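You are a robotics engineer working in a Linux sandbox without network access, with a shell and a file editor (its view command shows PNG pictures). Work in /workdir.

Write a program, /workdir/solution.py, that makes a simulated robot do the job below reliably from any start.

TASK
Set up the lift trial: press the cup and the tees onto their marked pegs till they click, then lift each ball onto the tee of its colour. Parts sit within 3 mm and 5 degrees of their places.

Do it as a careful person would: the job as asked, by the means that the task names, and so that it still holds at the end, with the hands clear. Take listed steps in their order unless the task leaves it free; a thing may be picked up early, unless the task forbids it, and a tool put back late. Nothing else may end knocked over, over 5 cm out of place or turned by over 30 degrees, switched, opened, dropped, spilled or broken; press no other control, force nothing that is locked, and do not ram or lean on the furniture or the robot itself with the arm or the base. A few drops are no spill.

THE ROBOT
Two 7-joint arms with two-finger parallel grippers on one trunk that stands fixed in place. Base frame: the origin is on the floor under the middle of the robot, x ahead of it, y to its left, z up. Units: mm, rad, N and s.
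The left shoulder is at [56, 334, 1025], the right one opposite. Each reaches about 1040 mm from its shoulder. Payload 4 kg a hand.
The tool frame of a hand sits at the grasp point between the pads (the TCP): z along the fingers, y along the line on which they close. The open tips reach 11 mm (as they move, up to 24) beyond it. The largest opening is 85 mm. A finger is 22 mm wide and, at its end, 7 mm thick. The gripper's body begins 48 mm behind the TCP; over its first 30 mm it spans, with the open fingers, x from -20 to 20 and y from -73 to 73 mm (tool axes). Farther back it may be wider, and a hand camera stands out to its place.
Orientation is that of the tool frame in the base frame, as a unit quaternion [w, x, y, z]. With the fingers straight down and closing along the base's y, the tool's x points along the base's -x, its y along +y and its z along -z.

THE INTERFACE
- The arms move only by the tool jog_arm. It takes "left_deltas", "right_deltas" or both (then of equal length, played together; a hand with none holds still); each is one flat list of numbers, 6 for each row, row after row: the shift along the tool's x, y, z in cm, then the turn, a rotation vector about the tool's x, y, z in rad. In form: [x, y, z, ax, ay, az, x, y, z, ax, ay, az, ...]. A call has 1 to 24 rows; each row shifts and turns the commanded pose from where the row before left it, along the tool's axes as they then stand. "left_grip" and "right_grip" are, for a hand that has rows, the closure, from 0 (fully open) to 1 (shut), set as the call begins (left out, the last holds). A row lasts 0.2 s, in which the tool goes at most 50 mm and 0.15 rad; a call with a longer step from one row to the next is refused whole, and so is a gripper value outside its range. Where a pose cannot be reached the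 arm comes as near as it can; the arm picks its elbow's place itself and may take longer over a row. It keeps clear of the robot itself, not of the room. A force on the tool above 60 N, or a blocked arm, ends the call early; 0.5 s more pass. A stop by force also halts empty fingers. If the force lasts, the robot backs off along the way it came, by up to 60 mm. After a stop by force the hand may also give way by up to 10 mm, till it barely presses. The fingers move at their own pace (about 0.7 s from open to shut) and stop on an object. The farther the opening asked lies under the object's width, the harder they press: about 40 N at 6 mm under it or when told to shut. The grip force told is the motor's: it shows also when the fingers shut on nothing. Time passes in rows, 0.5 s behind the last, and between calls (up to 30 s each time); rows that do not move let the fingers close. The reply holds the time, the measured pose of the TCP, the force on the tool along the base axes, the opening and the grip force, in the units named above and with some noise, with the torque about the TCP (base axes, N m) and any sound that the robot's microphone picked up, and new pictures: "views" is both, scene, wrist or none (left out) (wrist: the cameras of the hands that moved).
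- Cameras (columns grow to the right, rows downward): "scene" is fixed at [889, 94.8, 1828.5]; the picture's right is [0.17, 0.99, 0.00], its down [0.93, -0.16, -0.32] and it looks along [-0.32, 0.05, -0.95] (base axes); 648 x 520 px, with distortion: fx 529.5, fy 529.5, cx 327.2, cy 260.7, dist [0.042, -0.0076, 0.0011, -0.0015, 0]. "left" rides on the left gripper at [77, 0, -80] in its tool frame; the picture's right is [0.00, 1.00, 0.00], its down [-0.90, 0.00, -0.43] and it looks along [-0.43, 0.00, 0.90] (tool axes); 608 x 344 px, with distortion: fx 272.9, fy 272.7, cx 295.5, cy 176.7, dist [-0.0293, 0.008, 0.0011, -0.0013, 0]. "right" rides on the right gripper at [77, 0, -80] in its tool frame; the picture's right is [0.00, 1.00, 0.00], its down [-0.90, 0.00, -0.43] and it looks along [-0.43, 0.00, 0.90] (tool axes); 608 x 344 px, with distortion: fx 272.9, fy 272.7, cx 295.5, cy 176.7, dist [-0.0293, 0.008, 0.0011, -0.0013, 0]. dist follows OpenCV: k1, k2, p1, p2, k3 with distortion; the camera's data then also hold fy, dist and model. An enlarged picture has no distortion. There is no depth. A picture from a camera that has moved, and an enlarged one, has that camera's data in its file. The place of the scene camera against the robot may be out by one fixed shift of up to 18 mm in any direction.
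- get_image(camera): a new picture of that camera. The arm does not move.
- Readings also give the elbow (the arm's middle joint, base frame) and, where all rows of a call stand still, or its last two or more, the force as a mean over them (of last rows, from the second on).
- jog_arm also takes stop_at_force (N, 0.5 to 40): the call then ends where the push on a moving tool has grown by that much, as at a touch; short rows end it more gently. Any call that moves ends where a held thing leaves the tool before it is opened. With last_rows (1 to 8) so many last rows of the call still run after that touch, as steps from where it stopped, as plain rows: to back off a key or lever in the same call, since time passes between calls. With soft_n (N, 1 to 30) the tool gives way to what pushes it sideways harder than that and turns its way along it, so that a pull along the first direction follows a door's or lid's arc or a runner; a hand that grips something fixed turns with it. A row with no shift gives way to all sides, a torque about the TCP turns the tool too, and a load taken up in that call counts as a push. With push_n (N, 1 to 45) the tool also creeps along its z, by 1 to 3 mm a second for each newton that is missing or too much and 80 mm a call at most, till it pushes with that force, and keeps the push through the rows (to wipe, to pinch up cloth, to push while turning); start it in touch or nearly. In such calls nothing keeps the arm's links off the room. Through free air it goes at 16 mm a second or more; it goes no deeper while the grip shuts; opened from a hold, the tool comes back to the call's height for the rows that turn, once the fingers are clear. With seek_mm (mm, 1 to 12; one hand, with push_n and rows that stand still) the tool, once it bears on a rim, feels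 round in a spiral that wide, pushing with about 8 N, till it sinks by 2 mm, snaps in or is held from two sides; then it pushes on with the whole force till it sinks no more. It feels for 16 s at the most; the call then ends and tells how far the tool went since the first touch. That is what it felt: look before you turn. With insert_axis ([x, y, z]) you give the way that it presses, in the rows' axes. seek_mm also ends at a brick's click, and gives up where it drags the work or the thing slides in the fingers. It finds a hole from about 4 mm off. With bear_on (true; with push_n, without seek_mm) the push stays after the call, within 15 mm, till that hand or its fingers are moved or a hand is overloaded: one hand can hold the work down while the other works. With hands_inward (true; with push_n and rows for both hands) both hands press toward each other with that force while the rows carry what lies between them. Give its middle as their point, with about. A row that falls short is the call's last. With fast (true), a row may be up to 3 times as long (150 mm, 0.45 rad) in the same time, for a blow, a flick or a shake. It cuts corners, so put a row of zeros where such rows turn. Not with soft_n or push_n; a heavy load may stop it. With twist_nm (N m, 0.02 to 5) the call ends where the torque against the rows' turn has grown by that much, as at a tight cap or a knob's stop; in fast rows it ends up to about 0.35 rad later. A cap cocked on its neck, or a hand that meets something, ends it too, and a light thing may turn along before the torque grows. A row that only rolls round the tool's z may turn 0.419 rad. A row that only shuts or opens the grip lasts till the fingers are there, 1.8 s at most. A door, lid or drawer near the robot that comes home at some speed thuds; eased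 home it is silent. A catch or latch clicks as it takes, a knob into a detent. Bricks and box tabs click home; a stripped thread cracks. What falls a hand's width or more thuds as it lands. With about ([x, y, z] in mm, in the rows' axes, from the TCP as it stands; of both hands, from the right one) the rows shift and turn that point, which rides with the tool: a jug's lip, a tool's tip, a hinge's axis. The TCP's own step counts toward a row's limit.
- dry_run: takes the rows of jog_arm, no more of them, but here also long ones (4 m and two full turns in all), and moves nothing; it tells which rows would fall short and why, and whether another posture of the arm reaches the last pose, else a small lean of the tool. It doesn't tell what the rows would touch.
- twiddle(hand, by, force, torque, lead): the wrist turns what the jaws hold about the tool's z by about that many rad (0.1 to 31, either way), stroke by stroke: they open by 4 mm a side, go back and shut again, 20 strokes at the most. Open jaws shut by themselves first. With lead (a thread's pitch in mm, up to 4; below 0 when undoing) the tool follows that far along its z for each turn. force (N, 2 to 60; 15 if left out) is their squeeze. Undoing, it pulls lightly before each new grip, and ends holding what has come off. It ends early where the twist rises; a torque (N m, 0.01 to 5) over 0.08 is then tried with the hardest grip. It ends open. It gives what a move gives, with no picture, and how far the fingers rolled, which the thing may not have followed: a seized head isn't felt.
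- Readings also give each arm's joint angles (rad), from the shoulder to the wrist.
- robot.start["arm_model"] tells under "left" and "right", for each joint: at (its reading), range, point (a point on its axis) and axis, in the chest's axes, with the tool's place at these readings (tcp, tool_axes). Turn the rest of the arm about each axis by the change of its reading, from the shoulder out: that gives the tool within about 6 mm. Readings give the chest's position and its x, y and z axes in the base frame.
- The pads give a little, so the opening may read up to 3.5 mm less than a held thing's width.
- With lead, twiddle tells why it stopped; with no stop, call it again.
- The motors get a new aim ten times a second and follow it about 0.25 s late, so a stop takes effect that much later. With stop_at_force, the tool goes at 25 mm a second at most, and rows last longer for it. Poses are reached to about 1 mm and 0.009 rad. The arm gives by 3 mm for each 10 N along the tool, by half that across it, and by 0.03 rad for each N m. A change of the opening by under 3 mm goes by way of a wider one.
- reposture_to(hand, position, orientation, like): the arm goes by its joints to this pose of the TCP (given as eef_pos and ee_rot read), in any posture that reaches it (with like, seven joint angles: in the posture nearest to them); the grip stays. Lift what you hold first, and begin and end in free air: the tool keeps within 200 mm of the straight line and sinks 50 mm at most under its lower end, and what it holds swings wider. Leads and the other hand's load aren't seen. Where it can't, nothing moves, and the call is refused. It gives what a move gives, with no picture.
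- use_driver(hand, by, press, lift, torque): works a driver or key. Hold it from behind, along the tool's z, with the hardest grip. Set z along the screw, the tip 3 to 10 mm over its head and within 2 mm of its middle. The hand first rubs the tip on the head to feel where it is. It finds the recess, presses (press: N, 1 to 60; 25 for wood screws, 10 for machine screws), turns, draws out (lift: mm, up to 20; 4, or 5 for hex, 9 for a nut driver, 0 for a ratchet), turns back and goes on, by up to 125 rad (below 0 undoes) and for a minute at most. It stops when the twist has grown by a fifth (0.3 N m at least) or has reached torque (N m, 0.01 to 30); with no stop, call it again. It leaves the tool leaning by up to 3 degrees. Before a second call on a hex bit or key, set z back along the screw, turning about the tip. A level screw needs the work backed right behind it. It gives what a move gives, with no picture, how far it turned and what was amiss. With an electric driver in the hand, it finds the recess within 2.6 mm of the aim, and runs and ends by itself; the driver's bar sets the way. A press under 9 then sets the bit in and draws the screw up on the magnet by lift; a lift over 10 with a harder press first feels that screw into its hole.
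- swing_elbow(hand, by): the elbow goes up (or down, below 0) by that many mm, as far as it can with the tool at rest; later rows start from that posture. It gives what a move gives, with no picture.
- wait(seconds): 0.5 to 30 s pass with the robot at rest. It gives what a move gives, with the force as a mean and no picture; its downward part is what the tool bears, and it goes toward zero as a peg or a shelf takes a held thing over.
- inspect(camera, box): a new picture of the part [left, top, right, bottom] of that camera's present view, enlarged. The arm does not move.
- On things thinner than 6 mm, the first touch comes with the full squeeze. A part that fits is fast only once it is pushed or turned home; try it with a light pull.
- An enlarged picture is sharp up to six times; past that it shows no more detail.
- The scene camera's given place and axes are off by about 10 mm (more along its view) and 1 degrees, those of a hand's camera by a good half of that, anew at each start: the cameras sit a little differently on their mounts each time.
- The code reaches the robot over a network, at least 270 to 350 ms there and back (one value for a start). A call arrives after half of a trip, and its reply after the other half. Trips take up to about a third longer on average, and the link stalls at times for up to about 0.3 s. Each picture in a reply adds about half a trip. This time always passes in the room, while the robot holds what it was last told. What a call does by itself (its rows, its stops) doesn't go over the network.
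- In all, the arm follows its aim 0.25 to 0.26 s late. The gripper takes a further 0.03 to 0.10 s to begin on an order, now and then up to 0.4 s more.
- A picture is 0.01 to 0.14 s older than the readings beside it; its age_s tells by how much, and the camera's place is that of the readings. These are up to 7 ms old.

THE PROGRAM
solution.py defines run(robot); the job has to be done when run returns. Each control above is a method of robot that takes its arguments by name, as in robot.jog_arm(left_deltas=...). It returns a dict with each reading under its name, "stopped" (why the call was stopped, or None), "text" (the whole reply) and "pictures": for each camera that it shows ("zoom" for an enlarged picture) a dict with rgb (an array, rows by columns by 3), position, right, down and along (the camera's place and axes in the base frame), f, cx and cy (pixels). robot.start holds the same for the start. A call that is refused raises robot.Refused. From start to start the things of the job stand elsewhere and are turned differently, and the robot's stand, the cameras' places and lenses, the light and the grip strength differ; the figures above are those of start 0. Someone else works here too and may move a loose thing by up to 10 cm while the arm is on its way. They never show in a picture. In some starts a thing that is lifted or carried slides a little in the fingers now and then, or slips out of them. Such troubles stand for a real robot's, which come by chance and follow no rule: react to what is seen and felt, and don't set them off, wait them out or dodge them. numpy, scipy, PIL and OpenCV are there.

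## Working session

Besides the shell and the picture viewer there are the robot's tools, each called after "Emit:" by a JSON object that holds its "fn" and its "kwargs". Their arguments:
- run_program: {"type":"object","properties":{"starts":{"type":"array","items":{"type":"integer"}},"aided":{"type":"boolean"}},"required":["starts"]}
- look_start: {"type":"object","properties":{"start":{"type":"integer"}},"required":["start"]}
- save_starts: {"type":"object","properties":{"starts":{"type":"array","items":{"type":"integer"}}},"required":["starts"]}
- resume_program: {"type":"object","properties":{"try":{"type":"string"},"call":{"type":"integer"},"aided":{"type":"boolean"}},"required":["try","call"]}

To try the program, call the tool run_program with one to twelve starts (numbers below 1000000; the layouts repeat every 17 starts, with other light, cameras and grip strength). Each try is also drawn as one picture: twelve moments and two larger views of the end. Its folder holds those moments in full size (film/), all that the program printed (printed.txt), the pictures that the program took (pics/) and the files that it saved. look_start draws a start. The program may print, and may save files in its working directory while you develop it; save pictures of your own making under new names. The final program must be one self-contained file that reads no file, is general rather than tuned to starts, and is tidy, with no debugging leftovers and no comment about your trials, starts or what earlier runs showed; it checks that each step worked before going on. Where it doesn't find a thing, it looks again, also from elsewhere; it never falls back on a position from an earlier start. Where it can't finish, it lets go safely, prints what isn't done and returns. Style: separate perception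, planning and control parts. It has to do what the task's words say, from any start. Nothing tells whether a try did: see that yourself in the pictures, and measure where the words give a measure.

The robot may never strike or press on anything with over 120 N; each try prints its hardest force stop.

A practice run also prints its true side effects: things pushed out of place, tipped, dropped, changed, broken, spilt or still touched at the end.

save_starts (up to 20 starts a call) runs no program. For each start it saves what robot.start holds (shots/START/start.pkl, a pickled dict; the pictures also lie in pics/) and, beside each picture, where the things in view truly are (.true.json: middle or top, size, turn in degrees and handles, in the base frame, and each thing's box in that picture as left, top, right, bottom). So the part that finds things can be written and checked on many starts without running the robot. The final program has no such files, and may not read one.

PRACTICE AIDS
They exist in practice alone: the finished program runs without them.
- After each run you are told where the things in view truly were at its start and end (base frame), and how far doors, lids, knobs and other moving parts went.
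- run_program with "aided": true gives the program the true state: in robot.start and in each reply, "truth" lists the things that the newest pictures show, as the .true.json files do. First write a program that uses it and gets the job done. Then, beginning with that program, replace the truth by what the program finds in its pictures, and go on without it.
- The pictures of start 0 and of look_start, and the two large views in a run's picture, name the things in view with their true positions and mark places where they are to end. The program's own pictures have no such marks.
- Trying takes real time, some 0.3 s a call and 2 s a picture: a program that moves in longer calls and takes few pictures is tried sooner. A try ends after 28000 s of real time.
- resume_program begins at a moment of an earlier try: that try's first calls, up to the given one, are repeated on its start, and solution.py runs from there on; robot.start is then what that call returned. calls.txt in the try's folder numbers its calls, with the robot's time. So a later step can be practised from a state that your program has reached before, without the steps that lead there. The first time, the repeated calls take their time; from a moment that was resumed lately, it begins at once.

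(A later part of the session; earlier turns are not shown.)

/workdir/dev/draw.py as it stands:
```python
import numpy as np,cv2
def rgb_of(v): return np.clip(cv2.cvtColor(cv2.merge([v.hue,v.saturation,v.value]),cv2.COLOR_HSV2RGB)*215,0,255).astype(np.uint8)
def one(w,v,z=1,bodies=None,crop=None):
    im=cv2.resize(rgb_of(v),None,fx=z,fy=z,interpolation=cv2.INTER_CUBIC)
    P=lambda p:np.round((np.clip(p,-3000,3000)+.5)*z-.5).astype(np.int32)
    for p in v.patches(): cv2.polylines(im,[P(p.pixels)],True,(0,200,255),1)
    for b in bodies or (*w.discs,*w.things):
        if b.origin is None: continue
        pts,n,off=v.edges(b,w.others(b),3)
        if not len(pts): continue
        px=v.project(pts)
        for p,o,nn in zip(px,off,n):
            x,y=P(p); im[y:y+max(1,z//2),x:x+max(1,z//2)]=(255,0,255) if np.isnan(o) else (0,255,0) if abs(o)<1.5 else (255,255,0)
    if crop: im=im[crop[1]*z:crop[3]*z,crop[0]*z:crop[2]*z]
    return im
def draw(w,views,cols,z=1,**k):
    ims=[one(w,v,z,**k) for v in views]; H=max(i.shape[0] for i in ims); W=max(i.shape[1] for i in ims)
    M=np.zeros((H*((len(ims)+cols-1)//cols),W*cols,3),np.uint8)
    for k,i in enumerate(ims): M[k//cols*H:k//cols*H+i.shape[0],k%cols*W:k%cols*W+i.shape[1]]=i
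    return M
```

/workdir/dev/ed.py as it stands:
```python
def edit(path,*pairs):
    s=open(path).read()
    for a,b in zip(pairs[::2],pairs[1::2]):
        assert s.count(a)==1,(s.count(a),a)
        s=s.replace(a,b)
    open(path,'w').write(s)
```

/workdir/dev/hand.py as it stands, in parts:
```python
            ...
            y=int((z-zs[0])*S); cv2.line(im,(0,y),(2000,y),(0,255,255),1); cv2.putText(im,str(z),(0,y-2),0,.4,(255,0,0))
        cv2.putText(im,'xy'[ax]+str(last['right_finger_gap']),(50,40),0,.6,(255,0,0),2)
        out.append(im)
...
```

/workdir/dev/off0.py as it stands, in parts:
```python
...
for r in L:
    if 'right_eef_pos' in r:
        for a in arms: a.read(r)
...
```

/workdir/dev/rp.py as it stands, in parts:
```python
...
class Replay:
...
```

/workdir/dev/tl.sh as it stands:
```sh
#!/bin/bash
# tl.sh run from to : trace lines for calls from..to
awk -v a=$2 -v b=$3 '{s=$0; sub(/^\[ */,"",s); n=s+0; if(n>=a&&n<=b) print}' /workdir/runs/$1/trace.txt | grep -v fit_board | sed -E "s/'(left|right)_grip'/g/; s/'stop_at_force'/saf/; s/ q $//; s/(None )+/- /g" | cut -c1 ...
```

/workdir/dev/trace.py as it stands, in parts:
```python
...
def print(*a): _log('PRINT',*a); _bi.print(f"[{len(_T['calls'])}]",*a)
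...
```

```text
    r=f(w,*a,**k); _log(f"ev{n} {name} {r} {_tm.process_time()-t0:.1f}s",report(w,ev,*a,**k)); return r
  File "solution.py", line 819, in update
    if share is None or share > FAIR_MATCH or self.search(thing, views):
                                              ~~~~~~~~~~~^^^^^^^^^^^^^^
  File "solution.py", line 801, in search
    sure, share, twin = self.best_finding(thing, views)
                        ~~~~~~~~~~~~~~~~~^^^^^^^^^^^^^^
  File "solution.py", line 790, in best_finding
    guesses = self.likely_guesses(thing, views, lying)[:10 if lying else 4]
              ~~~~~~~~~~~~~~~~~~~^^^^^^^^^^^^^^^^^^^^^
  File "solution.py", line 770, in likely_guesses
    return [thing] * (not thing.lost and thing.on_end != lying) + likely
           ~~~~~~~~^~~~~~~~~~~~~~~~~~~~~~~~~~~~~~~~~~~~~~~~~~~~
TypeError: can't multiply sequence by non-int of type 'numpy.bool'

start 150: the program crashed; ended at 109 s after 38 calls; force stops 0; side effects: none; picture: runs/019_start150/film.png
truly, at the start (base frame, mm): trial board middle [741.0, -1.0, 741.0], turned -92.0 degrees; practice ball middle [734.0, 334.0, 764.0], turned -158.0 degrees; practice ball middle [691.0, 285.0, 764.0], turned -158.0 degrees; practice ball middle [712.0, 390.0, 764.0], turned -158.0 degrees; practice ball middle [669.0, 341.0, 764.0], turned -158.0 degrees; practice ball middle [756.0, 279.0, 764.0], turned -158.0 degrees; red tee middle [650.0, 35.0, 748.0], turned -89.0 degrees; yellow tee middle [581.0, 51.0, 760.0], turned -55.0 degrees; green tee middle [614.0, -56.0, 773.0], turned -124.0 degrees; blue tee middle [619.0, -143.0, 785.0], turned -78.0 degrees; purple tee middle [608.0, -313.0, 798.0], turned -106.0 degrees; catch cup middle [605.0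, -233.0, 763.0], turned -91.0 degrees; ball rest middle [707.0, 324.0, 738.0], turned -68.0 degrees
truly, at the end (base frame, mm): trial board middle [741.0, -1.0, 741.0], turned -92.0 degrees; practice ball middle [734.0, 334.0, 764.0], turned -158.0 degrees; practice ball middle [691.0, 285.0, 764.0], turned -158.0 degrees; practice ball middle [712.0, 390.0, 764.0], turned -158.0 degrees; practice ball middle [669.0, 341.0, 764.0], turned -158.0 degrees; practice ball middle [756.0, 279.0, 764.0], turned -158.0 degrees; red tee middle [650.0, 35.0, 748.0], turned -89.0 degrees; yellow tee middle [581.0, 51.0, 760.0], turned -55.0 degrees; green tee middle [614.0, -56.0, 773.0], turned -124.0 degrees; blue tee middle [619.0, -143.0, 785.0], turned -78.0 degrees; purple tee middle [608.0, -313.0, 798.0], turned -106.0 degrees; catch cup middle [653.0, -275.0, 763.0], turned -89.0 degrees; gamepad cord middle [934.0, -240.0, 733.0]; ball rest middle [707.0, 324.0, 738.0], turned -68.0 degrees
truly, parts that move: space bar slides from 0 (shut) to 1 (open) mm: -0 at the start, -0 to -0 on the way, -0 at the end
Traceback (most recent call last):
  File "solution.py", line 1645, in run
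    try: _run(_Proxy(robot))
         ~~~~^^^^^^^^^^^^^^^
  File "solution.py", line 1566, in run
    job.guarded(job.do)
    ~~~~~~~~~~~^^^^^^^^
  File "solution.py", line 1298, in guarded
    return step(*arguments)
  File "solution.py", line 1273, in do
    self.persist(part)
    ~~~~~~~~~~~~^^^^^^
  File "solution.py", line 1288, in persist
    self.guarded(self.put_in_place, thing)
    ~~~~~~~~~~~~^^^^^^^^^^^^^^^^^^^^^^^^^^
  File "solution.py", line 1298, in guarded
    return step(*arguments)
  File "solution.py", line 1641, in _pp2
    def _pp2(j,t): _log('=====',t.name); _pp(j,t)
                                         ~~~^^^^^
  File "solution.py", line 1411, in put_in_place
    self.pick(arm, thing, grasp)
    ~~~~~~~~~^^^^^^^^^^^^^^^^^^^
  File "solution.py", line 1438, in pick
    grasp = self.check_grasp(arm, thing, grasp, [self.view(arm.side), self.view("scene")], turning=True)
  File "solution.py", line 1453, in check_grasp
    world.update(views)
    ~~~~~~~~~~~~^^^^^^^
  File "solution.py", line 1629, in g
    r=f(w,*a,**k); _log(f"ev{n} {name} {r} {_tm.process_time()-t0:.1f}s",report(w,ev,*a,**k)); return r
  File "solution.py", line 819, in update
    if share is None or share > FAIR_MATCH or self.search(thing, views):
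                                              ~~~~~~~~~~~^^^^^^^^^^^^^^
  File "solution.py", line 801, in search
    sure, share, twin = self.best_finding(thing, views)
                        ~~~~~~~~~~~~~~~~~^^^^^^^^^^^^^^
  File "solution.py", line 790, in best_finding
    guesses = self.likely_guesses(thing, views, lying)[:10 if lying else 4]
              ~~~~~~~~~~~~~~~~~~~^^^^^^^^^^^^^^^^^^^^^
  File "solution.py", line 770, in likely_guesses
    return [thing] * (not thing.lost and thing.on_end != lying) + likely
           ~~~~~~~~^~~~~~~~~~~~~~~~~~~~~~~~~~~~~~~~~~~~~~~~~~~~
TypeError: can't multiply sequence by non-int of type 'numpy.bool'

start 151: the program crashed; ended at 254 s after 123 calls; force stops 0; side effects: none; picture: runs/019_start151/film.png
truly, at the start (base frame, mm): trial board middle [730.0, -17.0, 741.0], turned -89.0 degrees; practice ball middle [768.0, 280.0, 764.0], turned -176.0 degrees; practice ball middle [712.0, 246.0, 764.0], turned -176.0 degrees; practice ball middle [765.0, 340.0, 764.0], turned -176.0 degrees; practice ball middle [709.0, 306.0, 764.0], turned -176.0 degrees; practice ball middle [772.0, 220.0, 764.0], turned -176.0 degrees; red tee middle [625.0, -53.0, 748.0], turned -70.0 degrees; yellow tee middle [616.0, 107.0, 760.0], turned -71.0 degrees; green tee middle [581.0, 19.0, 773.0], turned -88.0 degrees; blue tee middle [708.0, -245.0, 785.0], turned -65.0 degrees; purple tee middle [764.0, -320.0, 798.0], turned -95.0 degrees; catch cup middle [631.0, -268.0, 763.0], turned -115.0 degrees
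truly, at the end (base frame, mm): trial board middle [730.0, -17.0, 741.0], turned -89.0 degrees; practice ball middle [768.0, 280.0, 764.0], turned -176.0 degrees; practice ball middle [712.0, 246.0, 764.0], turned -176.0 degrees; practice ball middle [765.0, 340.0, 764.0], turned -176.0 degrees; practice ball middle [709.0, 306.0, 764.0], turned -176.0 degrees; practice ball middle [772.0, 220.0, 764.0], turned -176.0 degrees; red tee middle [732.0, 133.0, 759.0], turned -81.0 degrees; yellow tee middle [733.0, 75.0, 771.0], turned -78.0 degrees; green tee middle [733.0, 17.0, 784.0], turned -95.0 degrees; blue tee middle [708.0, -245.0, 785.0], turned -65.0 degrees; purple tee middle [764.0, -320.0, 798.0], turned -95.0 degrees; catch cup middle [736.0, -167.0, 774.0], turned -158.0 degrees; gamepad cord middle [934.0, -240.0, 733.0]; desk mat middle [1045.0, -212.0, 731.0], turned -179.0 degrees; space bar middle [1048.0, -128.0, 750.0], slid to -0.0 (shut 0.0, open 1.0); laptop middle [1063.0, -129.0, 741.0], turned -77.0 degrees
truly, parts that move: space bar slides from 0 (shut) to 1 (open) mm: -0 at the start, -0 to -0 on the way, -0 at the end
Traceback (most recent call last):
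  File "solution.py", line 1645, in run
    try: _run(_Proxy(robot))
         ~~~~^^^^^^^^^^^^^^^
  File "solution.py", line 1566, in run
    job.guarded(job.do)
    ~~~~~~~~~~~^^^^^^^^
  File "solution.py", line 1298, in guarded
    return step(*arguments)
  File "solution.py", line 1273, in do
    self.persist(part)
    ~~~~~~~~~~~~^^^^^^
  File "solution.py", line 1288, in persist
    self.guarded(self.put_in_place, thing)
    ~~~~~~~~~~~~^^^^^^^^^^^^^^^^^^^^^^^^^^
  File "solution.py", line 1298, in guarded
    return step(*arguments)
  File "solution.py", line 1641, in _pp2
    def _pp2(j,t): _log('=====',t.name); _pp(j,t)
                                         ~~~^^^^^
  File "solution.py", line 1411, in put_in_place
    self.pick(arm, thing, grasp)
    ~~~~~~~~~^^^^^^^^^^^^^^^^^^^
  File "solution.py", line 1446, in pick
    self.check_grasp(arm, thing, grasp, [self.view(arm.side)], turning=False)
    ~~~~~~~~~~~~~~~~^^^^^^^^^^^^^^^^^^^^^^^^^^^^^^^^^^^^^^^^^^^^^^^^^^^^^^^^^
  File "solution.py", line 1453, in check_grasp
    world.update(views)
    ~~~~~~~~~~~~^^^^^^^
  File "solution.py", line 1629, in g
    r=f(w,*a,**k); _log(f"ev{n} {name} {r} {_tm.process_time()-t0:.1f}s",report(w,ev,*a,**k)); return r
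  File "solution.py", line 819, in update
    if share is None or share > FAIR_MATCH or self.search(thing, views):
                                              ~~~~~~~~~~~^^^^^^^^^^^^^^
  File "solution.py", line 801, in search
    sure, share, twin = self.best_finding(thing, views)
                        ~~~~~~~~~~~~~~~~~^^^^^^^^^^^^^^
  File "solution.py", line 790, in best_finding
    guesses = self.likely_guesses(thing, views, lying)[:10 if lying else 4]
              ~~~~~~~~~~~~~~~~~~~^^^^^^^^^^^^^^^^^^^^^
  File "solution.py", line 770, in likely_guesses
    return [thing] * (not thing.lost and thing.on_end != lying) + likely
           ~~~~~~~~^~~~~~~~~~~~~~~~~~~~~~~~~~~~~~~~~~~~~~~~~~~~
TypeError: can't multiply sequence by non-int of type 'numpy.bool'

start 152: the program crashed; ended at 256 s after 124 calls; force stops 0; side effects: none; picture: runs/019_start152/film.png
truly, at the start (base frame, mm): trial board middle [745.0, 0.0, 741.0], turned -90.0 degrees; practice ball middle [682.0, 328.0, 764.0], turned 149.0 degrees; practice ball middle [617.0, 332.0, 764.0], turned 149.0 degrees; practice ball middle [712.0, 379.0, 764.0], turned 149.0 degrees; practice ball middle [647.0, 383.0, 764.0], turned 149.0 degrees; practice ball middle [651.0, 276.0, 764.0], turned 149.0 degrees; red tee middle [656.0, 35.0, 748.0], turned -92.0 degrees; yellow tee middle [588.0, 65.0, 760.0], turned -100.0 degrees; green tee middle [571.0, 4.0, 773.0], turned -80.0 degrees; blue tee middle [708.0, -256.0, 785.0], turned -70.0 degrees; purple tee middle [666.0, -329.0, 798.0], turned -58.0 degrees; catch cup middle [596.0, -196.0, 763.0], turned -68.0 degrees; ball rest middle [657.0, 343.0, 738.0], turned -121.0 degrees
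truly, at the end (base frame, mm): trial board middle [745.0, 0.0, 741.0], turned -90.0 degrees; practice ball middle [682.0, 328.0, 764.0], turned 149.0 degrees; practice ball middle [617.0, 332.0, 764.0], turned 149.0 degrees; practice ball middle [712.0, 379.0, 764.0], turned 149.0 degrees; practice ball middle [647.0, 383.0, 764.0], turned 149.0 degrees; practice ball middle [651.0, 276.0, 764.0], turned 149.0 degrees; red tee middle [749.0, 150.0, 759.0], turned -168.0 degrees; yellow tee middle [749.0, 92.0, 771.0], turned -25.0 degrees; green tee middle [749.0, 34.0, 784.0], turned -85.0 degrees; blue tee middle [708.0, -256.0, 785.0], turned -70.0 degrees; purple tee middle [666.0, -329.0, 798.0], turned -58.0 degrees; catch cup middle [749.0, -150.0, 774.0], turned -68.0 degrees; gamepad cord middle [934.0, -240.0, 733.0]; ball rest middle [657.0, 343.0, 738.0], turned -121.0 degrees; laptop power button middle [1052.0, -281.0, 750.0], slid to -0.0 (shut 0.0, open 1.0); desk mat middle [1045.0, -212.0, 731.0], turned -179.0 degrees
truly, parts that move: space bar slides from 0 (shut) to 1 (open) mm: -0 at the start, -0 to -0 on the way, -0 at the end; laptop power button slides from 0 (shut) to 1 (open) mm: -0 at the start, -0 to -0 on the way, -0 at the end
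Traceback (most recent call last):
  File "solution.py", line 1645, in run
    try: _run(_Proxy(robot))
         ~~~~^^^^^^^^^^^^^^^
  File "solution.py", line 1566, in run
    job.guarded(job.do)
    ~~~~~~~~~~~^^^^^^^^
  File "solution.py", line 1298, in guarded
    return step(*arguments)
  File "solution.py", line 1273, in do
    self.persist(part)
    ~~~~~~~~~~~~^^^^^^
  File "solution.py", line 1288, in persist
    self.guarded(self.put_in_place, thing)
    ~~~~~~~~~~~~^^^^^^^^^^^^^^^^^^^^^^^^^^
  File "solution.py", line 1298, in guarded
    return step(*arguments)
  File "solution.py", line 1641, in _pp2
    def _pp2(j,t): _log('=====',t.name); _pp(j,t)
                                         ~~~^^^^^
  File "solution.py", line 1411, in put_in_place
    self.pick(arm, thing, grasp)
    ~~~~~~~~~^^^^^^^^^^^^^^^^^^^
  File "solution.py", line 1446, in pick
    self.check_grasp(arm, thing, grasp, [self.view(arm.side)], turning=False)
    ~~~~~~~~~~~~~~~~^^^^^^^^^^^^^^^^^^^^^^^^^^^^^^^^^^^^^^^^^^^^^^^^^^^^^^^^^
  File "solution.py", line 1453, in check_grasp
    world.update(views)
    ~~~~~~~~~~~~^^^^^^^
  File "solution.py", line 1629, in g
    r=f(w,*a,**k); _log(f"ev{n} {name} {r} {_tm.process_time()-t0:.1f}s",report(w,ev,*a,**k)); return r
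  File "solution.py", line 819, in update
    if share is None or share > FAIR_MATCH or self.search(thing, views):
                                              ~~~~~~~~~~~^^^^^^^^^^^^^^
  File "solution.py", line 801, in search
    sure, share, twin = self.best_finding(thing, views)
                        ~~~~~~~~~~~~~~~~~^^^^^^^^^^^^^^
  File "solution.py", line 790, in best_finding
    guesses = self.likely_guesses(thing, views, lying)[:10 if lying else 4]
              ~~~~~~~~~~~~~~~~~~~^^^^^^^^^^^^^^^^^^^^^
  File "solution.py", line 770, in likely_guesses
    return [thing] * (not thing.lost and thing.on_end != lying) + likely
           ~~~~~~~~^~~~~~~~~~~~~~~~~~~~~~~~~~~~~~~~~~~~~~~~~~~~
TypeError: can't multiply sequence by non-int of type 'numpy.bool'

start 153: the program crashed; ended at 268 s after 139 calls; force stops 0; side effects: none; picture: runs/019_start153/film.png
truly, at the start (base frame, mm): trial board middle [743.0, 6.0, 741.0], turned -90.0 degrees; practice ball middle [766.0, 347.0, 764.0], turned -177.0 degrees; practice ball middle [709.0, 313.0, 764.0], turned -177.0 degrees; practice ball middle [762.0, 407.0, 764.0], turned -177.0 degrees; practice ball middle [706.0, 373.0, 764.0], turned -177.0 degrees; practice ball middle [769.0, 287.0, 764.0], turned -177.0 degrees; red tee middle [655.0, 5.0, 748.0], turned -80.0 degrees; yellow tee middle [646.0, 111.0, 760.0], turned -110.0 degrees; green tee middle [591.0, 6.0, 773.0], turned -73.0 degrees; blue tee middle [764.0, -241.0, 785.0], turned -106.0 degrees; purple tee middle [696.0, -318.0, 798.0], turned -60.0 degrees; catch cup middle [602.0, -186.0, 763.0], turned -98.0 degrees; ball rest middle [737.0, 345.0, 738.0], turned -87.0 degrees
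truly, at the end (base frame, mm): trial board middle [743.0, 6.0, 741.0], turned -90.0 degrees; practice ball middle [766.0, 347.0, 764.0], turned -177.0 degrees; practice ball middle [709.0, 313.0, 764.0], turned -177.0 degrees; practice ball middle [762.0, 407.0, 764.0], turned -177.0 degrees; practice ball middle [706.0, 373.0, 764.0], turned -177.0 degrees; practice ball middle [769.0, 287.0, 764.0], turned -177.0 degrees; red tee middle [747.0, 156.0, 759.0], turned -164.0 degrees; yellow tee middle [747.0, 98.0, 771.0], turned -115.0 degrees; green tee middle [747.0, 40.0, 784.0], turned -73.0 degrees; blue tee middle [746.0, -18.0, 796.0], turned -88.0 degrees; purple tee middle [696.0, -318.0, 798.0], turned -60.0 degrees; catch cup middle [746.0, -144.0, 774.0], turned -97.0 degrees; gamepad cord middle [934.0, -240.0, 733.0]; ball rest middle [737.0, 345.0, 738.0], turned -87.0 degrees; desk mat middle [1045.0, -212.0, 731.0], turned -179.0 degrees; space bar middle [1048.0, -128.0, 750.0], slid to -0.0 (shut 0.0, open 1.0)
truly, parts that move: space bar slides from 0 (shut) to 1 (open) mm: -0 at the start, -0 to -0 on the way, -0 at the end
Traceback (most recent call last):
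  File "solution.py", line 1645, in run
    try: _run(_Proxy(robot))
         ~~~~^^^^^^^^^^^^^^^
  File "solution.py", line 1566, in run
    job.guarded(job.do)
    ~~~~~~~~~~~^^^^^^^^
  File "solution.py", line 1298, in guarded
    return step(*arguments)
  File "solution.py", line 1273, in do
    self.persist(part)
    ~~~~~~~~~~~~^^^^^^
  File "solution.py", line 1288, in persist
    self.guarded(self.put_in_place, thing)
    ~~~~~~~~~~~~^^^^^^^^^^^^^^^^^^^^^^^^^^
  File "solution.py", line 1298, in guarded
    return step(*arguments)
  File "solution.py", line 1641, in _pp2
    def _pp2(j,t): _log('=====',t.name); _pp(j,t)
                                         ~~~^^^^^
  File "solution.py", line 1411, in put_in_place
    self.pick(arm, thing, grasp)
    ~~~~~~~~~^^^^^^^^^^^^^^^^^^^
  File "solution.py", line 1438, in pick
    grasp = self.check_grasp(arm, thing, grasp, [self.view(arm.side), self.view("scene")], turning=True)
  File "solution.py", line 1453, in check_grasp
    world.update(views)
    ~~~~~~~~~~~~^^^^^^^
  File "solution.py", line 1629, in g
    r=f(w,*a,**k); _log(f"ev{n} {name} {r} {_tm.process_time()-t0:.1f}s",report(w,ev,*a,**k)); return r
  File "solution.py", line 819, in update
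    if share is None or share > FAIR_MATCH or self.search(thing, views):
                                              ~~~~~~~~~~~^^^^^^^^^^^^^^
  File "solution.py", line 801, in search
    sure, share, twin = self.best_finding(thing, views)
                        ~~~~~~~~~~~~~~~~~^^^^^^^^^^^^^^
  File "solution.py", line 790, in best_finding
    guesses = self.likely_guesses(thing, views, lying)[:10 if lying else 4]
              ~~~~~~~~~~~~~~~~~~~^^^^^^^^^^^^^^^^^^^^^
  File "solution.py", line 770, in likely_guesses
    return [thing] * (not thing.lost and thing.on_end != lying) + likely
           ~~~~~~~~^~~~~~~~~~~~~~~~~~~~~~~~~~~~~~~~~~~~~~~~~~~~
TypeError: can't multiply sequence by non-int of type 'numpy.bool'

start 154: the program crashed; ended at 319 s after 164 calls; force stops 0; side effects: none; picture: runs/019_start154/film.png
truly, at the start (base frame, mm): trial board middle [737.0, -14.0, 741.0], turned -92.0 degrees; practice ball middle [682.0, 303.0, 764.0], turned -168.0 degrees; practice ball middle [631.0, 262.0, 764.0], turned -168.0 degrees; practice ball middle [669.0, 362.0, 764.0], turned -168.0 degrees; practice ball middle [619.0, 320.0, 764.0], turned -168.0 degrees; practice ball middle [694.0, 244.0, 764.0], turned -168.0 degrees; red tee middle [652.0, -37.0, 748.0], turned -96.0 degrees; yellow tee middle [641.0, 99.0, 760.0], turned -77.0 degrees; green tee middle [645.0, -141.0, 773.0], turned -88.0 degrees; blue tee middle [757.0, -262.0, 785.0], turned -87.0 degrees; purple tee middle [695.0, -254.0, 798.0], turned -93.0 degrees; catch cup middle [598.0, -215.0, 763.0], turned -100.0 degrees; ball rest middle [654.0, 297.0, 738.0], turned -78.0 degrees
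truly, at the end (base frame, mm): trial board middle [737.0, -14.0, 741.0], turned -92.0 degrees; practice ball middle [682.0, 303.0, 764.0], turned -168.0 degrees; practice ball middle [631.0, 262.0, 764.0], turned -168.0 degrees; practice ball middle [669.0, 362.0, 764.0], turned -168.0 degrees; practice ball middle [619.0, 320.0, 764.0], turned -168.0 degrees; practice ball middle [694.0, 244.0, 764.0], turned -168.0 degrees; red tee middle [745.0, 136.0, 759.0], turned -78.0 degrees; yellow tee middle [743.0, 78.0, 771.0], turned -83.0 degrees; green tee middle [742.0, 20.0, 784.0], turned -78.0 degrees; blue tee middle [740.0, -38.0, 796.0], turned -58.0 degrees; purple tee middle [738.0, -96.0, 809.0], turned -81.0 degrees; catch cup middle [736.0, -164.0, 774.0], turned -129.0 degrees; ball rest middle [654.0, 297.0, 738.0], turned -78.0 degrees; usb stick middle [886.0, 275.0, 734.0], turned -110.0 degrees; table tennis ball middle [885.0, 420.0, 754.0], turned 179.0 degrees; table tennis ball middle [870.0, 485.0, 754.0], turned -15.0 degrees
truly, parts that move: space bar slides from 0 (shut) to 1 (open) mm: -0 at the start, -0 to -0 on the way, -0 at the end
Traceback (most recent call last):
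  File "solution.py", line 1645, in run
    try: _run(_Proxy(robot))
         ~~~~^^^^^^^^^^^^^^^
  File "solution.py", line 1566, in run
    job.guarded(job.do)
    ~~~~~~~~~~~^^^^^^^^
  File "solution.py", line 1298, in guarded
    return step(*arguments)
  File "solution.py", line 1276, in do
    self.persist(ball)
    ~~~~~~~~~~~~^^^^^^
  File "solution.py", line 1288, in persist
    self.guarded(self.put_in_place, thing)
    ~~~~~~~~~~~~^^^^^^^^^^^^^^^^^^^^^^^^^^
  File "solution.py", line 1298, in guarded
    return step(*arguments)
  File "solution.py", line 1641, in _pp2
    def _pp2(j,t): _log('=====',t.name); _pp(j,t)
                                         ~~~^^^^^
  File "solution.py", line 1411, in put_in_place
    self.pick(arm, thing, grasp)
    ~~~~~~~~~^^^^^^^^^^^^^^^^^^^
  File "solution.py", line 1446, in pick
    self.check_grasp(arm, thing, grasp, [self.view(arm.side)], turning=False)
    ~~~~~~~~~~~~~~~~^^^^^^^^^^^^^^^^^^^^^^^^^^^^^^^^^^^^^^^^^^^^^^^^^^^^^^^^^
  File "solution.py", line 1453, in check_grasp
    world.update(views)
    ~~~~~~~~~~~~^^^^^^^
  File "solution.py", line 1629, in g
    r=f(w,*a,**k); _log(f"ev{n} {name} {r} {_tm.process_time()-t0:.1f}s",report(w,ev,*a,**k)); return r
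  File "solution.py", line 819, in update
    if share is None or share > FAIR_MATCH or self.search(thing, views):
                                              ~~~~~~~~~~~^^^^^^^^^^^^^^
  File "solution.py", line 801, in search
    sure, share, twin = self.best_finding(thing, views)
                        ~~~~~~~~~~~~~~~~~^^^^^^^^^^^^^^
  File "solution.py", line 790, in best_finding
    guesses = self.likely_guesses(thing, views, lying)[:10 if lying else 4]
              ~~~~~~~~~~~~~~~~~~~^^^^^^^^^^^^^^^^^^^^^
  File "solution.py", line 770, in likely_guesses
    return [thing] * (not thing.lost and thing.on_end != lying) + likely
           ~~~~~~~~^~~~~~~~~~~~~~~~~~~~~~~~~~~~~~~~~~~~~~~~~~~~
TypeError: can't multiply sequence by non-int of type 'numpy.bool'

start 155: the program ran to its end; ended at 676 s after 421 calls; force stops 0; side effects: tee yellow on the floor; picture: runs/019_start155/film.png
truly, at the start (base frame, mm): trial board middle [733.0, 8.0, 741.0], turned -91.0 degrees; practice ball middle [653.0, 317.0, 764.0], turned 179.0 degrees; practice ball middle [594.0, 288.0, 764.0], turned 179.0 degrees; practice ball middle [654.0, 377.0, 764.0], turned 179.0 degrees; practice ball middle [595.0, 348.0, 764.0], turned 179.0 degrees; practice ball middle [651.0, 257.0, 764.0], turned 179.0 degrees; red tee middle [637.0, -55.0, 748.0], turned -108.0 degrees; yellow tee middle [578.0, 65.0, 760.0], turned -73.0 degrees; green tee middle [570.0, -17.0, 773.0], turned -76.0 degrees; blue tee middle [758.0, -248.0, 785.0], turned -122.0 degrees; purple tee middle [739.0, -355.0, 798.0], turned -106.0 degrees; catch cup middle [590.0, -206.0, 763.0], turned -72.0 degrees; ball rest middle [624.0, 318.0, 738.0], turned -91.0 degrees
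truly, at the end (base frame, mm): trial board middle [733.0, 8.0, 741.0], turned -91.0 degrees; practice ball middle [653.0, 317.0, 764.0], turned 179.0 degrees; practice ball middle [594.0, 288.0, 764.0], turned 179.0 degrees; practice ball middle [654.0, 377.0, 764.0], turned 179.0 degrees; practice ball middle [595.0, 348.0, 764.0], turned 179.0 degrees; practice ball middle [651.0, 257.0, 764.0], turned 179.0 degrees; red tee middle [740.0, 158.0, 759.0], turned -147.0 degrees; yellow tee middle [404.0, 86.0, 15.0], turned 169.0 degrees; green tee middle [738.0, 42.0, 784.0], turned -80.0 degrees; blue tee middle [737.0, -16.0, 796.0], turned -104.0 degrees; purple tee middle [736.0, -74.0, 809.0], turned -19.0 degrees; catch cup middle [735.0, -142.0, 774.0], turned -69.0 degrees; ball rest middle [624.0, 318.0, 738.0], turned -91.0 degrees
truly, parts that move: space bar slides from 0 (shut) to 1 (open) mm: -0 at the start, -0 to -0 on the way, -0 at the end; laptop power button slides from 0 (shut) to 1 (open) mm: -0 at the start, -0 to -0 on the way, -0 at the end
[91] Setback: the yellow tee slipped out of the fingers.
[166] The yellow tee is left for later: it is nowhere to be seen.
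[218] Setback: the purple tee slipped out of the fingers.
[333] The yellow tee is left for later: it is nowhere to be seen.
[412] The yellow tee is left for later: it is nowhere to be seen.
[421] Not in place: red ball, yellow ball, green ball, blue ball, purple ball, yellow tee.
```

```bash
cd /workdir && cat > /tmp/e.py <<'EOF'
from ed import edit
edit('/workdir/src/main.py',
'''        return [thing] * (not thing.lost and thing.on_end != lying) + likely
''','''        return likely if thing.lost or thing.on_end == lying else [thing, *likely]
''')
EOF
dev/py /tmp/e.py; dev/tl.sh 019_start155 78 104 260; dev/tl.sh 019_start155 212 240 200;  dev/tl.sh 019_start155 412 421 200
```

```text
[ 78 t=173.1] ev21 update - 0.3s  | board 0.81 | 0.93 0.87 0.96 0.93 0.94 - 0.95 0.82 0.97 0.94
[ 78 t=173.1] ev22 refine True 0.1s yellow tee:[0.9, -1.7, 0.1] match 1.00 moved [0.0, -0.6, 0.6]
[ 79 t=176.2] jog right 2 {} [576.8, 60.8, 841.5] gap 41.6 F [0.5, 0.2, 1.1]
[ 80 t=179.0] jog right 2 {saf: 8} [577.0, 59.2, 790.9] gap 41.6 F [0.0, -0.5, 0.0]
[ 81 t=180.3] jog right 2 {} [577.9, 61.2, 791.4] gap 41.6 F [-0.1, -0.4, -0.7]
[ 82 t=180.3] ev23 update - 0.1s  | board 0.61 | - 0.97 - None
[ 82 t=180.3] ev24 refine True 0.1s yellow tee:[0.8, -2.1, 0.1] match 0.99 moved [-0.1, -0.4, -0.0]
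[ 83 t=182.6] jog right 1 {g: 1.0} [578.0, 61.1, 791.6] gap 27.6 F [0.3, -0.3, -0.3]
[ 85 t=185.7] jog right 9 {} [667.8, 57.4, 832.2] gap 27.6 F [0.2, -0.1, -0.2] q [0.0, -0.1, 0.4, 0.1]
[ 87 t=185.7] ev25 refine_held True 0.1s yellow tee:[0.4, -1.0, -0.8] axis [-0.01, -0.0, 1.0] true tilt 1 match 0.98 moved [0.4, 1.2, 0.8] axis [-0.007, -0.004, 1.0]
[ 87 t=185.7] ev26 update - 0.3s  | board 0.92 | 0.94 0.87 0.95 0.93 0.98 - 0.92 0.98 - 0.97 0.94
[ 88 t=189.3] jog right 4 {} [737.3, 96.9, 831.5] gap 27.6 F [0.3, -0.1, -0.8]
[ 89 t=190.7] jog right 1 {saf: 8} [735.9, 96.7, 817.3] gap 27.6 F [-0.1, -0.5, -1.1]
[ 90 t=191.9] jog right 2 {} [736.7, 99.2, 818.2] gap 27.6 F [0.3, 0.1, 0.0]
[ 91 t=194.2] jog right 4 {'push_n': 25, 'seek_mm': 4} [737.4, 99.3, 801.1] gap 0.0 F [0.1, 0.2, -0.6] q  stopped in row 4 (right hand): the held thing left the tool; the commanded pose is now the measured one
[ 91 t=194.2] PRINT Setback: the yellow tee slipped out of the fingers.
[ 92 t=195.6] jog right 2 {} [737.3, 98.1, 850.7] gap 0.0 F [0.7, 0.5, 0.8] q  heard: thud
[ 93 t=197.9] ===== yellow tee
[ 94 t=199.5] jog right 3 {} [737.8, 98.3, 959.6] gap 0.0 F [0.5, 0.4, -0.4]
[ 95 t=203.6] jog right 15 {g: 0.0} [499.8, -430.0, 1022.6] gap 85.1 F [-0.7, 0.2, -0.2] q [0.2, -0.3, 0.6, 0.6]
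[ 96 t=205.5] reposture_to right [499.7, -430.2, 1022.3] [-0.36, 0.068, -0.014, 2.016, -0.316, 0.585, 0.571]
[ 97 t=205.5] ev28 update - 0.3s  | board 0.97 | 0.93 0.87 0.96 0.93 0.94 - ? 0.94 0.97 0.94
[ 99 t=210.1] jog left 11 {g: 0.0} [716.5, 121.4, 961.3] gap 85.4 F [0.3, 0.0, 0.7] q [-0.3, -0.1, 0.9, 0.6]
[102 t=213.4] jog left 8 {g: 0.0} [655.4, 91.9, 958.2] gap 85.4 F [-0.5, 1.2, 0.2] q [0.8, -0.1, 0.4, -0.6]
[104 t=213.4] ev29 update - 0.9s  | board 0.79 | 0.89 0.86 0.84 0.82 0.91 0.80 0.73 ? 0.93 0.97 0.94
[212 t=370.9] ev52 update - 0.3s  | board 0.96 | 0.93 0.88 0.96 0.93 0.94 - ? 0.91 0.92 0.80
[212 t=370.9] ev53 refine True 0.1s purple tee:[-0.3, -0.9, -0.4] match 0.97 moved [-1.1, 1.3, -0.3]
[213 t=373.7] jog right 2 {} [736.9, -355.6, 917.3] gap 41.2 F [-0.4, 0.0, 0.1]
[214 t=376.6] jog right 2 {saf: 8} [735.9, -355.6, 867.3] gap 41.2 F [-0.2, -0.4, 0.0]
[215 t=376.6] ev54 update - 0.1s  | board - | - ? - 0.98
[215 t=376.6] ev55 refine True 0.0s purple tee:[-0.4, -0.8, -0.4] match 0.97 moved [-0.1, 0.1, -0.0]
[216 t=378.6] jog right 1 {g: 1.0} [735.8, -355.6, 867.6] gap 27.3 F [0.4, -0.1, 0.1]
[218 t=382.8] jog right 18 {} [658.3, -183.5, 904.7] gap 0.0 F [0.0, 0.7, 0.8] q [-0.0, 0.0, 0.3, -0.0] stopped in row 14 (right hand): the held thing left the tool; the commanded pose is now the meas
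[218 t=382.8] PRINT Setback: the purple tee slipped out of the fingers.
[219 t=384.0] jog right 2 {} [658.1, -186.6, 954.6] gap 0.0 F [-0.5, 0.3, -0.8]
[220 t=386.3] ===== purple tee
[221 t=389.0] jog right 9 {g: 0.0} [499.3, -428.7, 1023.1] gap 85.3 F [0.5, 0.0, -1.0] q [-0.1, -0.3, 0.6, 0.6]
[222 t=390.4] reposture_to right [499.6, -428.4, 1023.0] [-0.401, 0.065, -0.068, 2.021, -0.298, 0.572, 0.548]
[223 t=390.4] ev56 update - 0.6s  | board 0.96 | 0.93 0.88 0.96 0.94 0.95 - ? 0.91 0.92 ?
[225 t=395.0] jog right 6 {g: 0.0} [583.0, -266.2, 958.3] gap 85.3 F [-0.7, 0.2, -0.1] q [0.5, 0.1, 0.6, -0.6]
[228 t=399.6] jog right 8 {g: 0.0} [538.2, -321.1, 957.1] gap 85.3 F [0.2, 0.4, 0.7] q [-1.0, -0.2, 0.2, 0.9]
[230 t=399.6] ev57 update - 1.6s purple tee:[0.9, -0.3, 1.3] axis [-1.0, -0.02, -0.01] true tilt 91 | board 0.88 | 0.93 0.87 0.96 0.93 0.94 0.66 - ? 0.91 0.90 0.93
[231 t=404.9] jog right 5 {g: 0.0} [500.9, -432.0, 1027.4] gap 85.3 F [0.2, -0.6, 0.7]
[232 t=407.4] reposture_to right [500.8, -432.1, 1027.0] [-0.531, 0.072, -0.195, 1.997, -0.276, 0.595, 0.532]
[234 t=413.4] jog left 24 {g: 0.52} [539.0, -278.5, 957.1] gap 40.8 F [0.6, 1.1, 0.5] q [-0.4, 1.0, 1.3, 1.7]
[235 t=415.4] jog left 5 {g: 0.52} [540.1, -278.0, 809.3] gap 40.8 F [0.3, 0.0, -0.1]
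[237 t=415.4] ev58 update - 0.5s  | board 0.51 | 0.93 0.86 0.96 0.93 0.94 0.48 - ? 0.39 0.38 0.70
[237 t=415.4] ev59 refine True 0.2s purple tee:[1.1, 1.1, 0.4] axis [-1.0, -0.02, -0.02] true tilt 91 match 0.94 moved [0.2, 1.7, -0.4]
[238 t=418.6] jog left 2 {} [538.4, -276.2, 809.3] gap 40.8 F [0.0, -0.9, -1.0]
[239 t=421.3] jog left 2 {saf: 8} [537.2, -276.1, 759.8] gap 40.8 F [-0.8, -0.3, 0.4]
[240 t=421.3] ev60 update - 0.2s  | board 0.15 | - ? 0.19 0.24 0.95
[240 t=421.3] ev61 refine True 0.1s purple tee:[1.4, 1.0, 0.4] axis [-1.0, -0.02, -0.02] true tilt 91 match 0.94 moved [0.2, -0.0, 0.0]
[412 t=659.2] ev86 update - 0.4s  | board 0.85 | 0.94 0.87 0.96 0.93 0.95 0.84 - ? 0.78 0.85 0.76
[412 t=659.2] PRINT The yellow tee is left for later: it is nowhere to be seen.
[414 t=664.6] jog right 13 {g: 0.0} [671.9, -58.9, 960.0] gap 85.3 F [0.3, 0.5, 0.4] q [-0.6, 0.0, 0.4, 0.5]
[417 t=667.6] jog right 6 {g: 0.0} [580.0, -38.3, 958.4] gap 85.3 F [0.1, -0.6, 0.5] q [0.2, -0.6, -0.4, 0.3]
[419 t=672.0] jog right 11 {g: 0.0} [501.1, -427.4, 1023.0] gap 85.3 F [0.5, 0.5, -0.6] q [0.8, -0.4, 0.6, 0.6]
[420 t=675.5] reposture_to right [501.4, -427.4, 1022.7] [-0.41, 0.068, -0.086, 2.018, -0.288, 0.571, 0.529]
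[421 t=675.5] ev87 update - 0.9s  | board 0.67 | 0.90 0.95 0.97 0.93 0.92 0.61 0.74 ? 0.71 0.74 0.76
[421 t=675.5] PRINT Not in place: red ball, yellow ball, green ball, blue ball, purple ball, yellow tee.
[421 t=675.5] cpu 109.937478396
```

```bash
cd /workdir && grep -n "return likely if" src/main.py && cat > /tmp/t12.py <<'EOF'
from rp import *
R=Replay('019_start155')
for i in range(86,93):
    n,k,r=R.T['calls'][i]
    print(i+1,n,{a:b for a,b in k.items() if 'deltas' not in a})
    if n=='jog_arm': print('   ',r['text'].replace('\n',' | ')[:700])
R2=Replay('019_start145')
for i,(n,k,r) in enumerate(R2.T['calls']):
    if 'seek_mm' in k: print(i+1,round(r['time']-R2.T['calls'][i-1][2]['time'],1) if 'time' in R2.T['calls'][i-1][2] else '',R2.T['calls'][i-1][2].get('right_eef_pos'),r['right_eef_pos'],r['right_finger_gap'],r['stopped'][:120])
EOF
dev/py /tmp/t12.py; grep -h "left the tool" runs/01[4-9]_*/trace.txt | grep -v PRINT | grep -v "jog [a-z]* 1 " | cut -c1-210 | head -30
```

```text
770:        return likely if thing.lost or thing.on_end == lying else [thing, *likely]
87 get_image {'camera': 'scene'}
88 jog_arm {}
    time: 189.3 | left_eef_pos: [499.0, 430.5, 1026.1] | left_ee_rot: [0.0, 0.966, 0.004, 0.26] | left_wrist_force: [0.4, 0.0, 0.5] | left_moment: [0.03, -0.04, 0.0] | left_finger_gap: 85.4 | left_grip_force: 0.1 | left_joint angles: [-0.415, 0.063, -0.075, 2.011, -0.298, 0.59, 0.543] | left_elbow: [83.6, 347.6, 1445.0] | right_eef_pos: [737.3, 96.9, 831.5] | right_ee_rot: [-0.07, 0.927, 0.272, 0.248] | right_wrist_force: [0.3, -0.1, -0.8] | right_moment: [-0.04, 0.01, 0.0] | right_finger_gap: 27.6 | right_grip_force: 41.7 | right_joint angles: [0.579, 1.042, 0.047, 0.981, -0.066, 0.599, 0.049] | right_elbow: [367.7, -136.8, 1237.2] | right joints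 allow a turn about the tool's z of: [3.665, -3.4
89 jog_arm {'stop_at_force': 8}
    time: 190.7 | left_eef_pos: [499.0, 430.5, 1026.0] | left_ee_rot: [0.001, 0.966, 0.003, 0.26] | left_wrist_force: [0.6, -0.5, 0.4] | left_moment: [0.02, -0.01, -0.02] | left_finger_gap: 85.4 | left_grip_force: 0.1 | left_joint angles: [-0.415, 0.063, -0.075, 2.011, -0.298, 0.59, 0.545] | left_elbow: [83.6, 347.6, 1445.0] | right_eef_pos: [735.9, 96.7, 817.3] | right_ee_rot: [-0.07, 0.928, 0.272, 0.244] | right_wrist_force: [-0.1, -0.5, -1.1] | right_moment: [-0.02, 0.02, 0.02] | right_finger_gap: 27.6 | right_grip_force: 41.6 | right_joint angles: [0.579, 1.061, 0.045, 0.984, -0.068, 0.585, 0.049] | right_elbow: [371.1, -133.9, 1228.6] | right joints allow a turn about the tool's z of: [3.66
90 jog_arm {}
    time: 191.9 | left_eef_pos: [499.0, 430.5, 1026.0] | left_ee_rot: [0.001, 0.966, 0.003, 0.26] | left_wrist_force: [0.5, -0.3, 0.2] | left_moment: [-0.01, 0.0, 0.02] | left_finger_gap: 85.4 | left_grip_force: 0.0 | left_joint angles: [-0.415, 0.063, -0.075, 2.011, -0.298, 0.59, 0.545] | left_elbow: [83.6, 347.6, 1445.0] | right_eef_pos: [736.7, 99.2, 818.2] | right_ee_rot: [-0.07, 0.928, 0.273, 0.244] | right_wrist_force: [0.3, 0.1, 0.0] | right_moment: [0.0, 0.01, 0.02] | right_finger_gap: 27.6 | right_grip_force: 42.0 | right_joint angles: [0.583, 1.065, 0.047, 0.972, -0.068, 0.593, 0.045] | right_elbow: [371.8, -129.1, 1228.3] | right joints allow a turn about the tool's z of: [3.665, -3.4
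91 jog_arm {'push_n': 25, 'seek_mm': 4, 'insert_axis': [-0.4910108393849317, -0.0033035077773411747, 0.8711471990673391]}
    time: 194.2 | left_eef_pos: [499.0, 430.5, 1026.0] | left_ee_rot: [0.001, 0.966, 0.003, 0.26] | left_wrist_force: [-0.2, -0.1, 0.0] | left_mean force: [0.3, -0.05, 0.11] | left_moment: [0.04, 0.02, 0.0] | left_finger_gap: 85.4 | left_grip_force: 0.1 | left_joint angles: [-0.415, 0.063, -0.075, 2.011, -0.298, 0.59, 0.545] | left_elbow: [83.6, 347.6, 1445.0] | right_eef_pos: [737.4, 99.3, 801.1] | right_ee_rot: [-0.07, 0.928, 0.272, 0.244] | right_wrist_force: [0.1, 0.2, -0.6] | right_mean force: [0.28, -0.14, 0.22] | right_moment: [0.01, -0.03, 0.01] | right_finger_gap: 0.0 | right_grip_force: 33.9 | right_joint angles: [0.581, 1.089, 0.045, 0.976, -0.068, 0.564, 0.047] | right_elbow: [373.4,
92 jog_arm {}
    time: 195.6 | left_eef_pos: [499.0, 430.5, 1026.0] | left_ee_rot: [0.001, 0.966, 0.003, 0.26] | left_wrist_force: [0.1, 0.4, -0.2] | left_moment: [0.0, 0.02, -0.01] | left_finger_gap: 85.4 | left_grip_force: 0.0 | left_joint angles: [-0.415, 0.063, -0.075, 2.011, -0.298, 0.59, 0.543] | left_elbow: [83.6, 347.6, 1445.0] | right_eef_pos: [737.3, 98.1, 850.7] | right_ee_rot: [-0.07, 0.928, 0.272, 0.245] | right_wrist_force: [0.7, 0.5, 0.8] | right_moment: [0.0, 0.01, 0.0] | right_finger_gap: 0.0 | right_grip_force: 33.5 | right_joint angles: [0.581, 1.025, 0.047, 0.949, -0.063, 0.654, 0.044] | right_elbow: [365.2, -138.4, 1242.0] | right joints allow a turn about the tool's z of: [3.491, -3.491
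93 wait {'seconds': 1.5}
51 3.6 [742.2, -155.3, 814.1] [741.7, -155.3, 798.9] 55.5 stopped in row 4 (right hand): it sank and bears again, or is held from two sides; the commanded pose is now the measure
74 5.6 [737.7, 141.9, 797.6] [737.6, 140.2, 781.0] 27.3 stopped in row 4 (right hand): it sank and bears again, or is held from two sides; the commanded pose is now the measure
94 3.7 [740.9, 83.3, 818.0] [739.4, 83.7, 802.7] 27.7 stopped in row 4 (right hand): it sank and bears again, or is held from two sides; the commanded pose is now the measure
112 3.7 [740.2, 22.9, 843.0] [738.6, 25.4, 827.4] 27.2 stopped in row 4 (right hand): it sank and bears again, or is held from two sides; the commanded pose is now the measure
133 3.6 [742.3, -33.3, 868.7] [740.7, -31.5, 853.0] 27.6 stopped in row 4 (right hand): it sank and bears again, or is held from two sides; the commanded pose is now the measure
153 3.6 [743.2, -90.4, 892.9] [741.1, -89.4, 877.7] 27.9 stopped in row 4 (right hand): it sank and bears again, or is held from two sides; the commanded pose is now the measure
[242 t=440.9] jog right 12 {} [717.2, -191.0, 968.3] gap 0.0 F [0.3, -0.8, -0.1] q [-0.1, 0.1, 0.6, -0.1] stopped in row 12 (right hand): the held thing left the tool; the commanded pose is now the measured one
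[ 49 t=123.6] jog right 2 {} [740.7, -134.2, 856.2] gap 0.2 F [0.1, 0.3, 0.4] q  stopped in row 1 (right hand): the held thing left the tool; the commanded pose is now the measured one
[161 t=350.6] jog right 2 {} [742.3, 152.7, 810.8] gap 0.1 F [0.1, 0.0, 0.8] q  stopped in row 1 (right hand): the held thing left the tool; the commanded pose is now the measured one
[883 t=1840.2] jog left 2 {} [659.4, 207.9, 803.0] gap 0.1 F [-0.6, -0.6, 2.0] q  stopped in row 1 (left hand): the held thing left the tool; the commanded pose is now the measured one
[ 95 t=198.2] jog left 13 {} [653.5, 145.2, 810.0] gap 0.3 F [0.0, 0.8, 0.4] q [-0.2, -0.2, 0.1, 0.5] stopped in row 12 (left hand): the held thing left the tool; the commanded pose is now the measured one
[265 t=571.3] jog left 17 {} [742.9, 199.5, 812.0] gap 0.0 F [0.5, 1.8, 0.6] q [0.0, -0.1, 0.2, 0.1] stopped in row 13 (left hand): the held thing left the tool; the commanded pose is now the measured one
[ 95 t=202.6] jog left 12 {} [650.2, 82.8, 799.4] gap 0.0 F [0.4, -0.4, -0.8] q [0.2, -0.1, 0.9, -0.1] stopped in row 7 (left hand): the held thing left the tool; the commanded pose is now the measured one
[ 91 t=194.2] jog right 4 {'push_n': 25, 'seek_mm': 4} [737.4, 99.3, 801.1] gap 0.0 F [0.1, 0.2, -0.6] q  stopped in row 4 (right hand): the held thing left the tool; the commanded pose is now the measured one
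[218 t=382.8] jog right 18 {} [658.3, -183.5, 904.7] gap 0.0 F [0.0, 0.7, 0.8] q [-0.0, 0.0, 0.3, -0.0] stopped in row 14 (right hand): the held thing left the tool; the commanded pose is now the measured one
```

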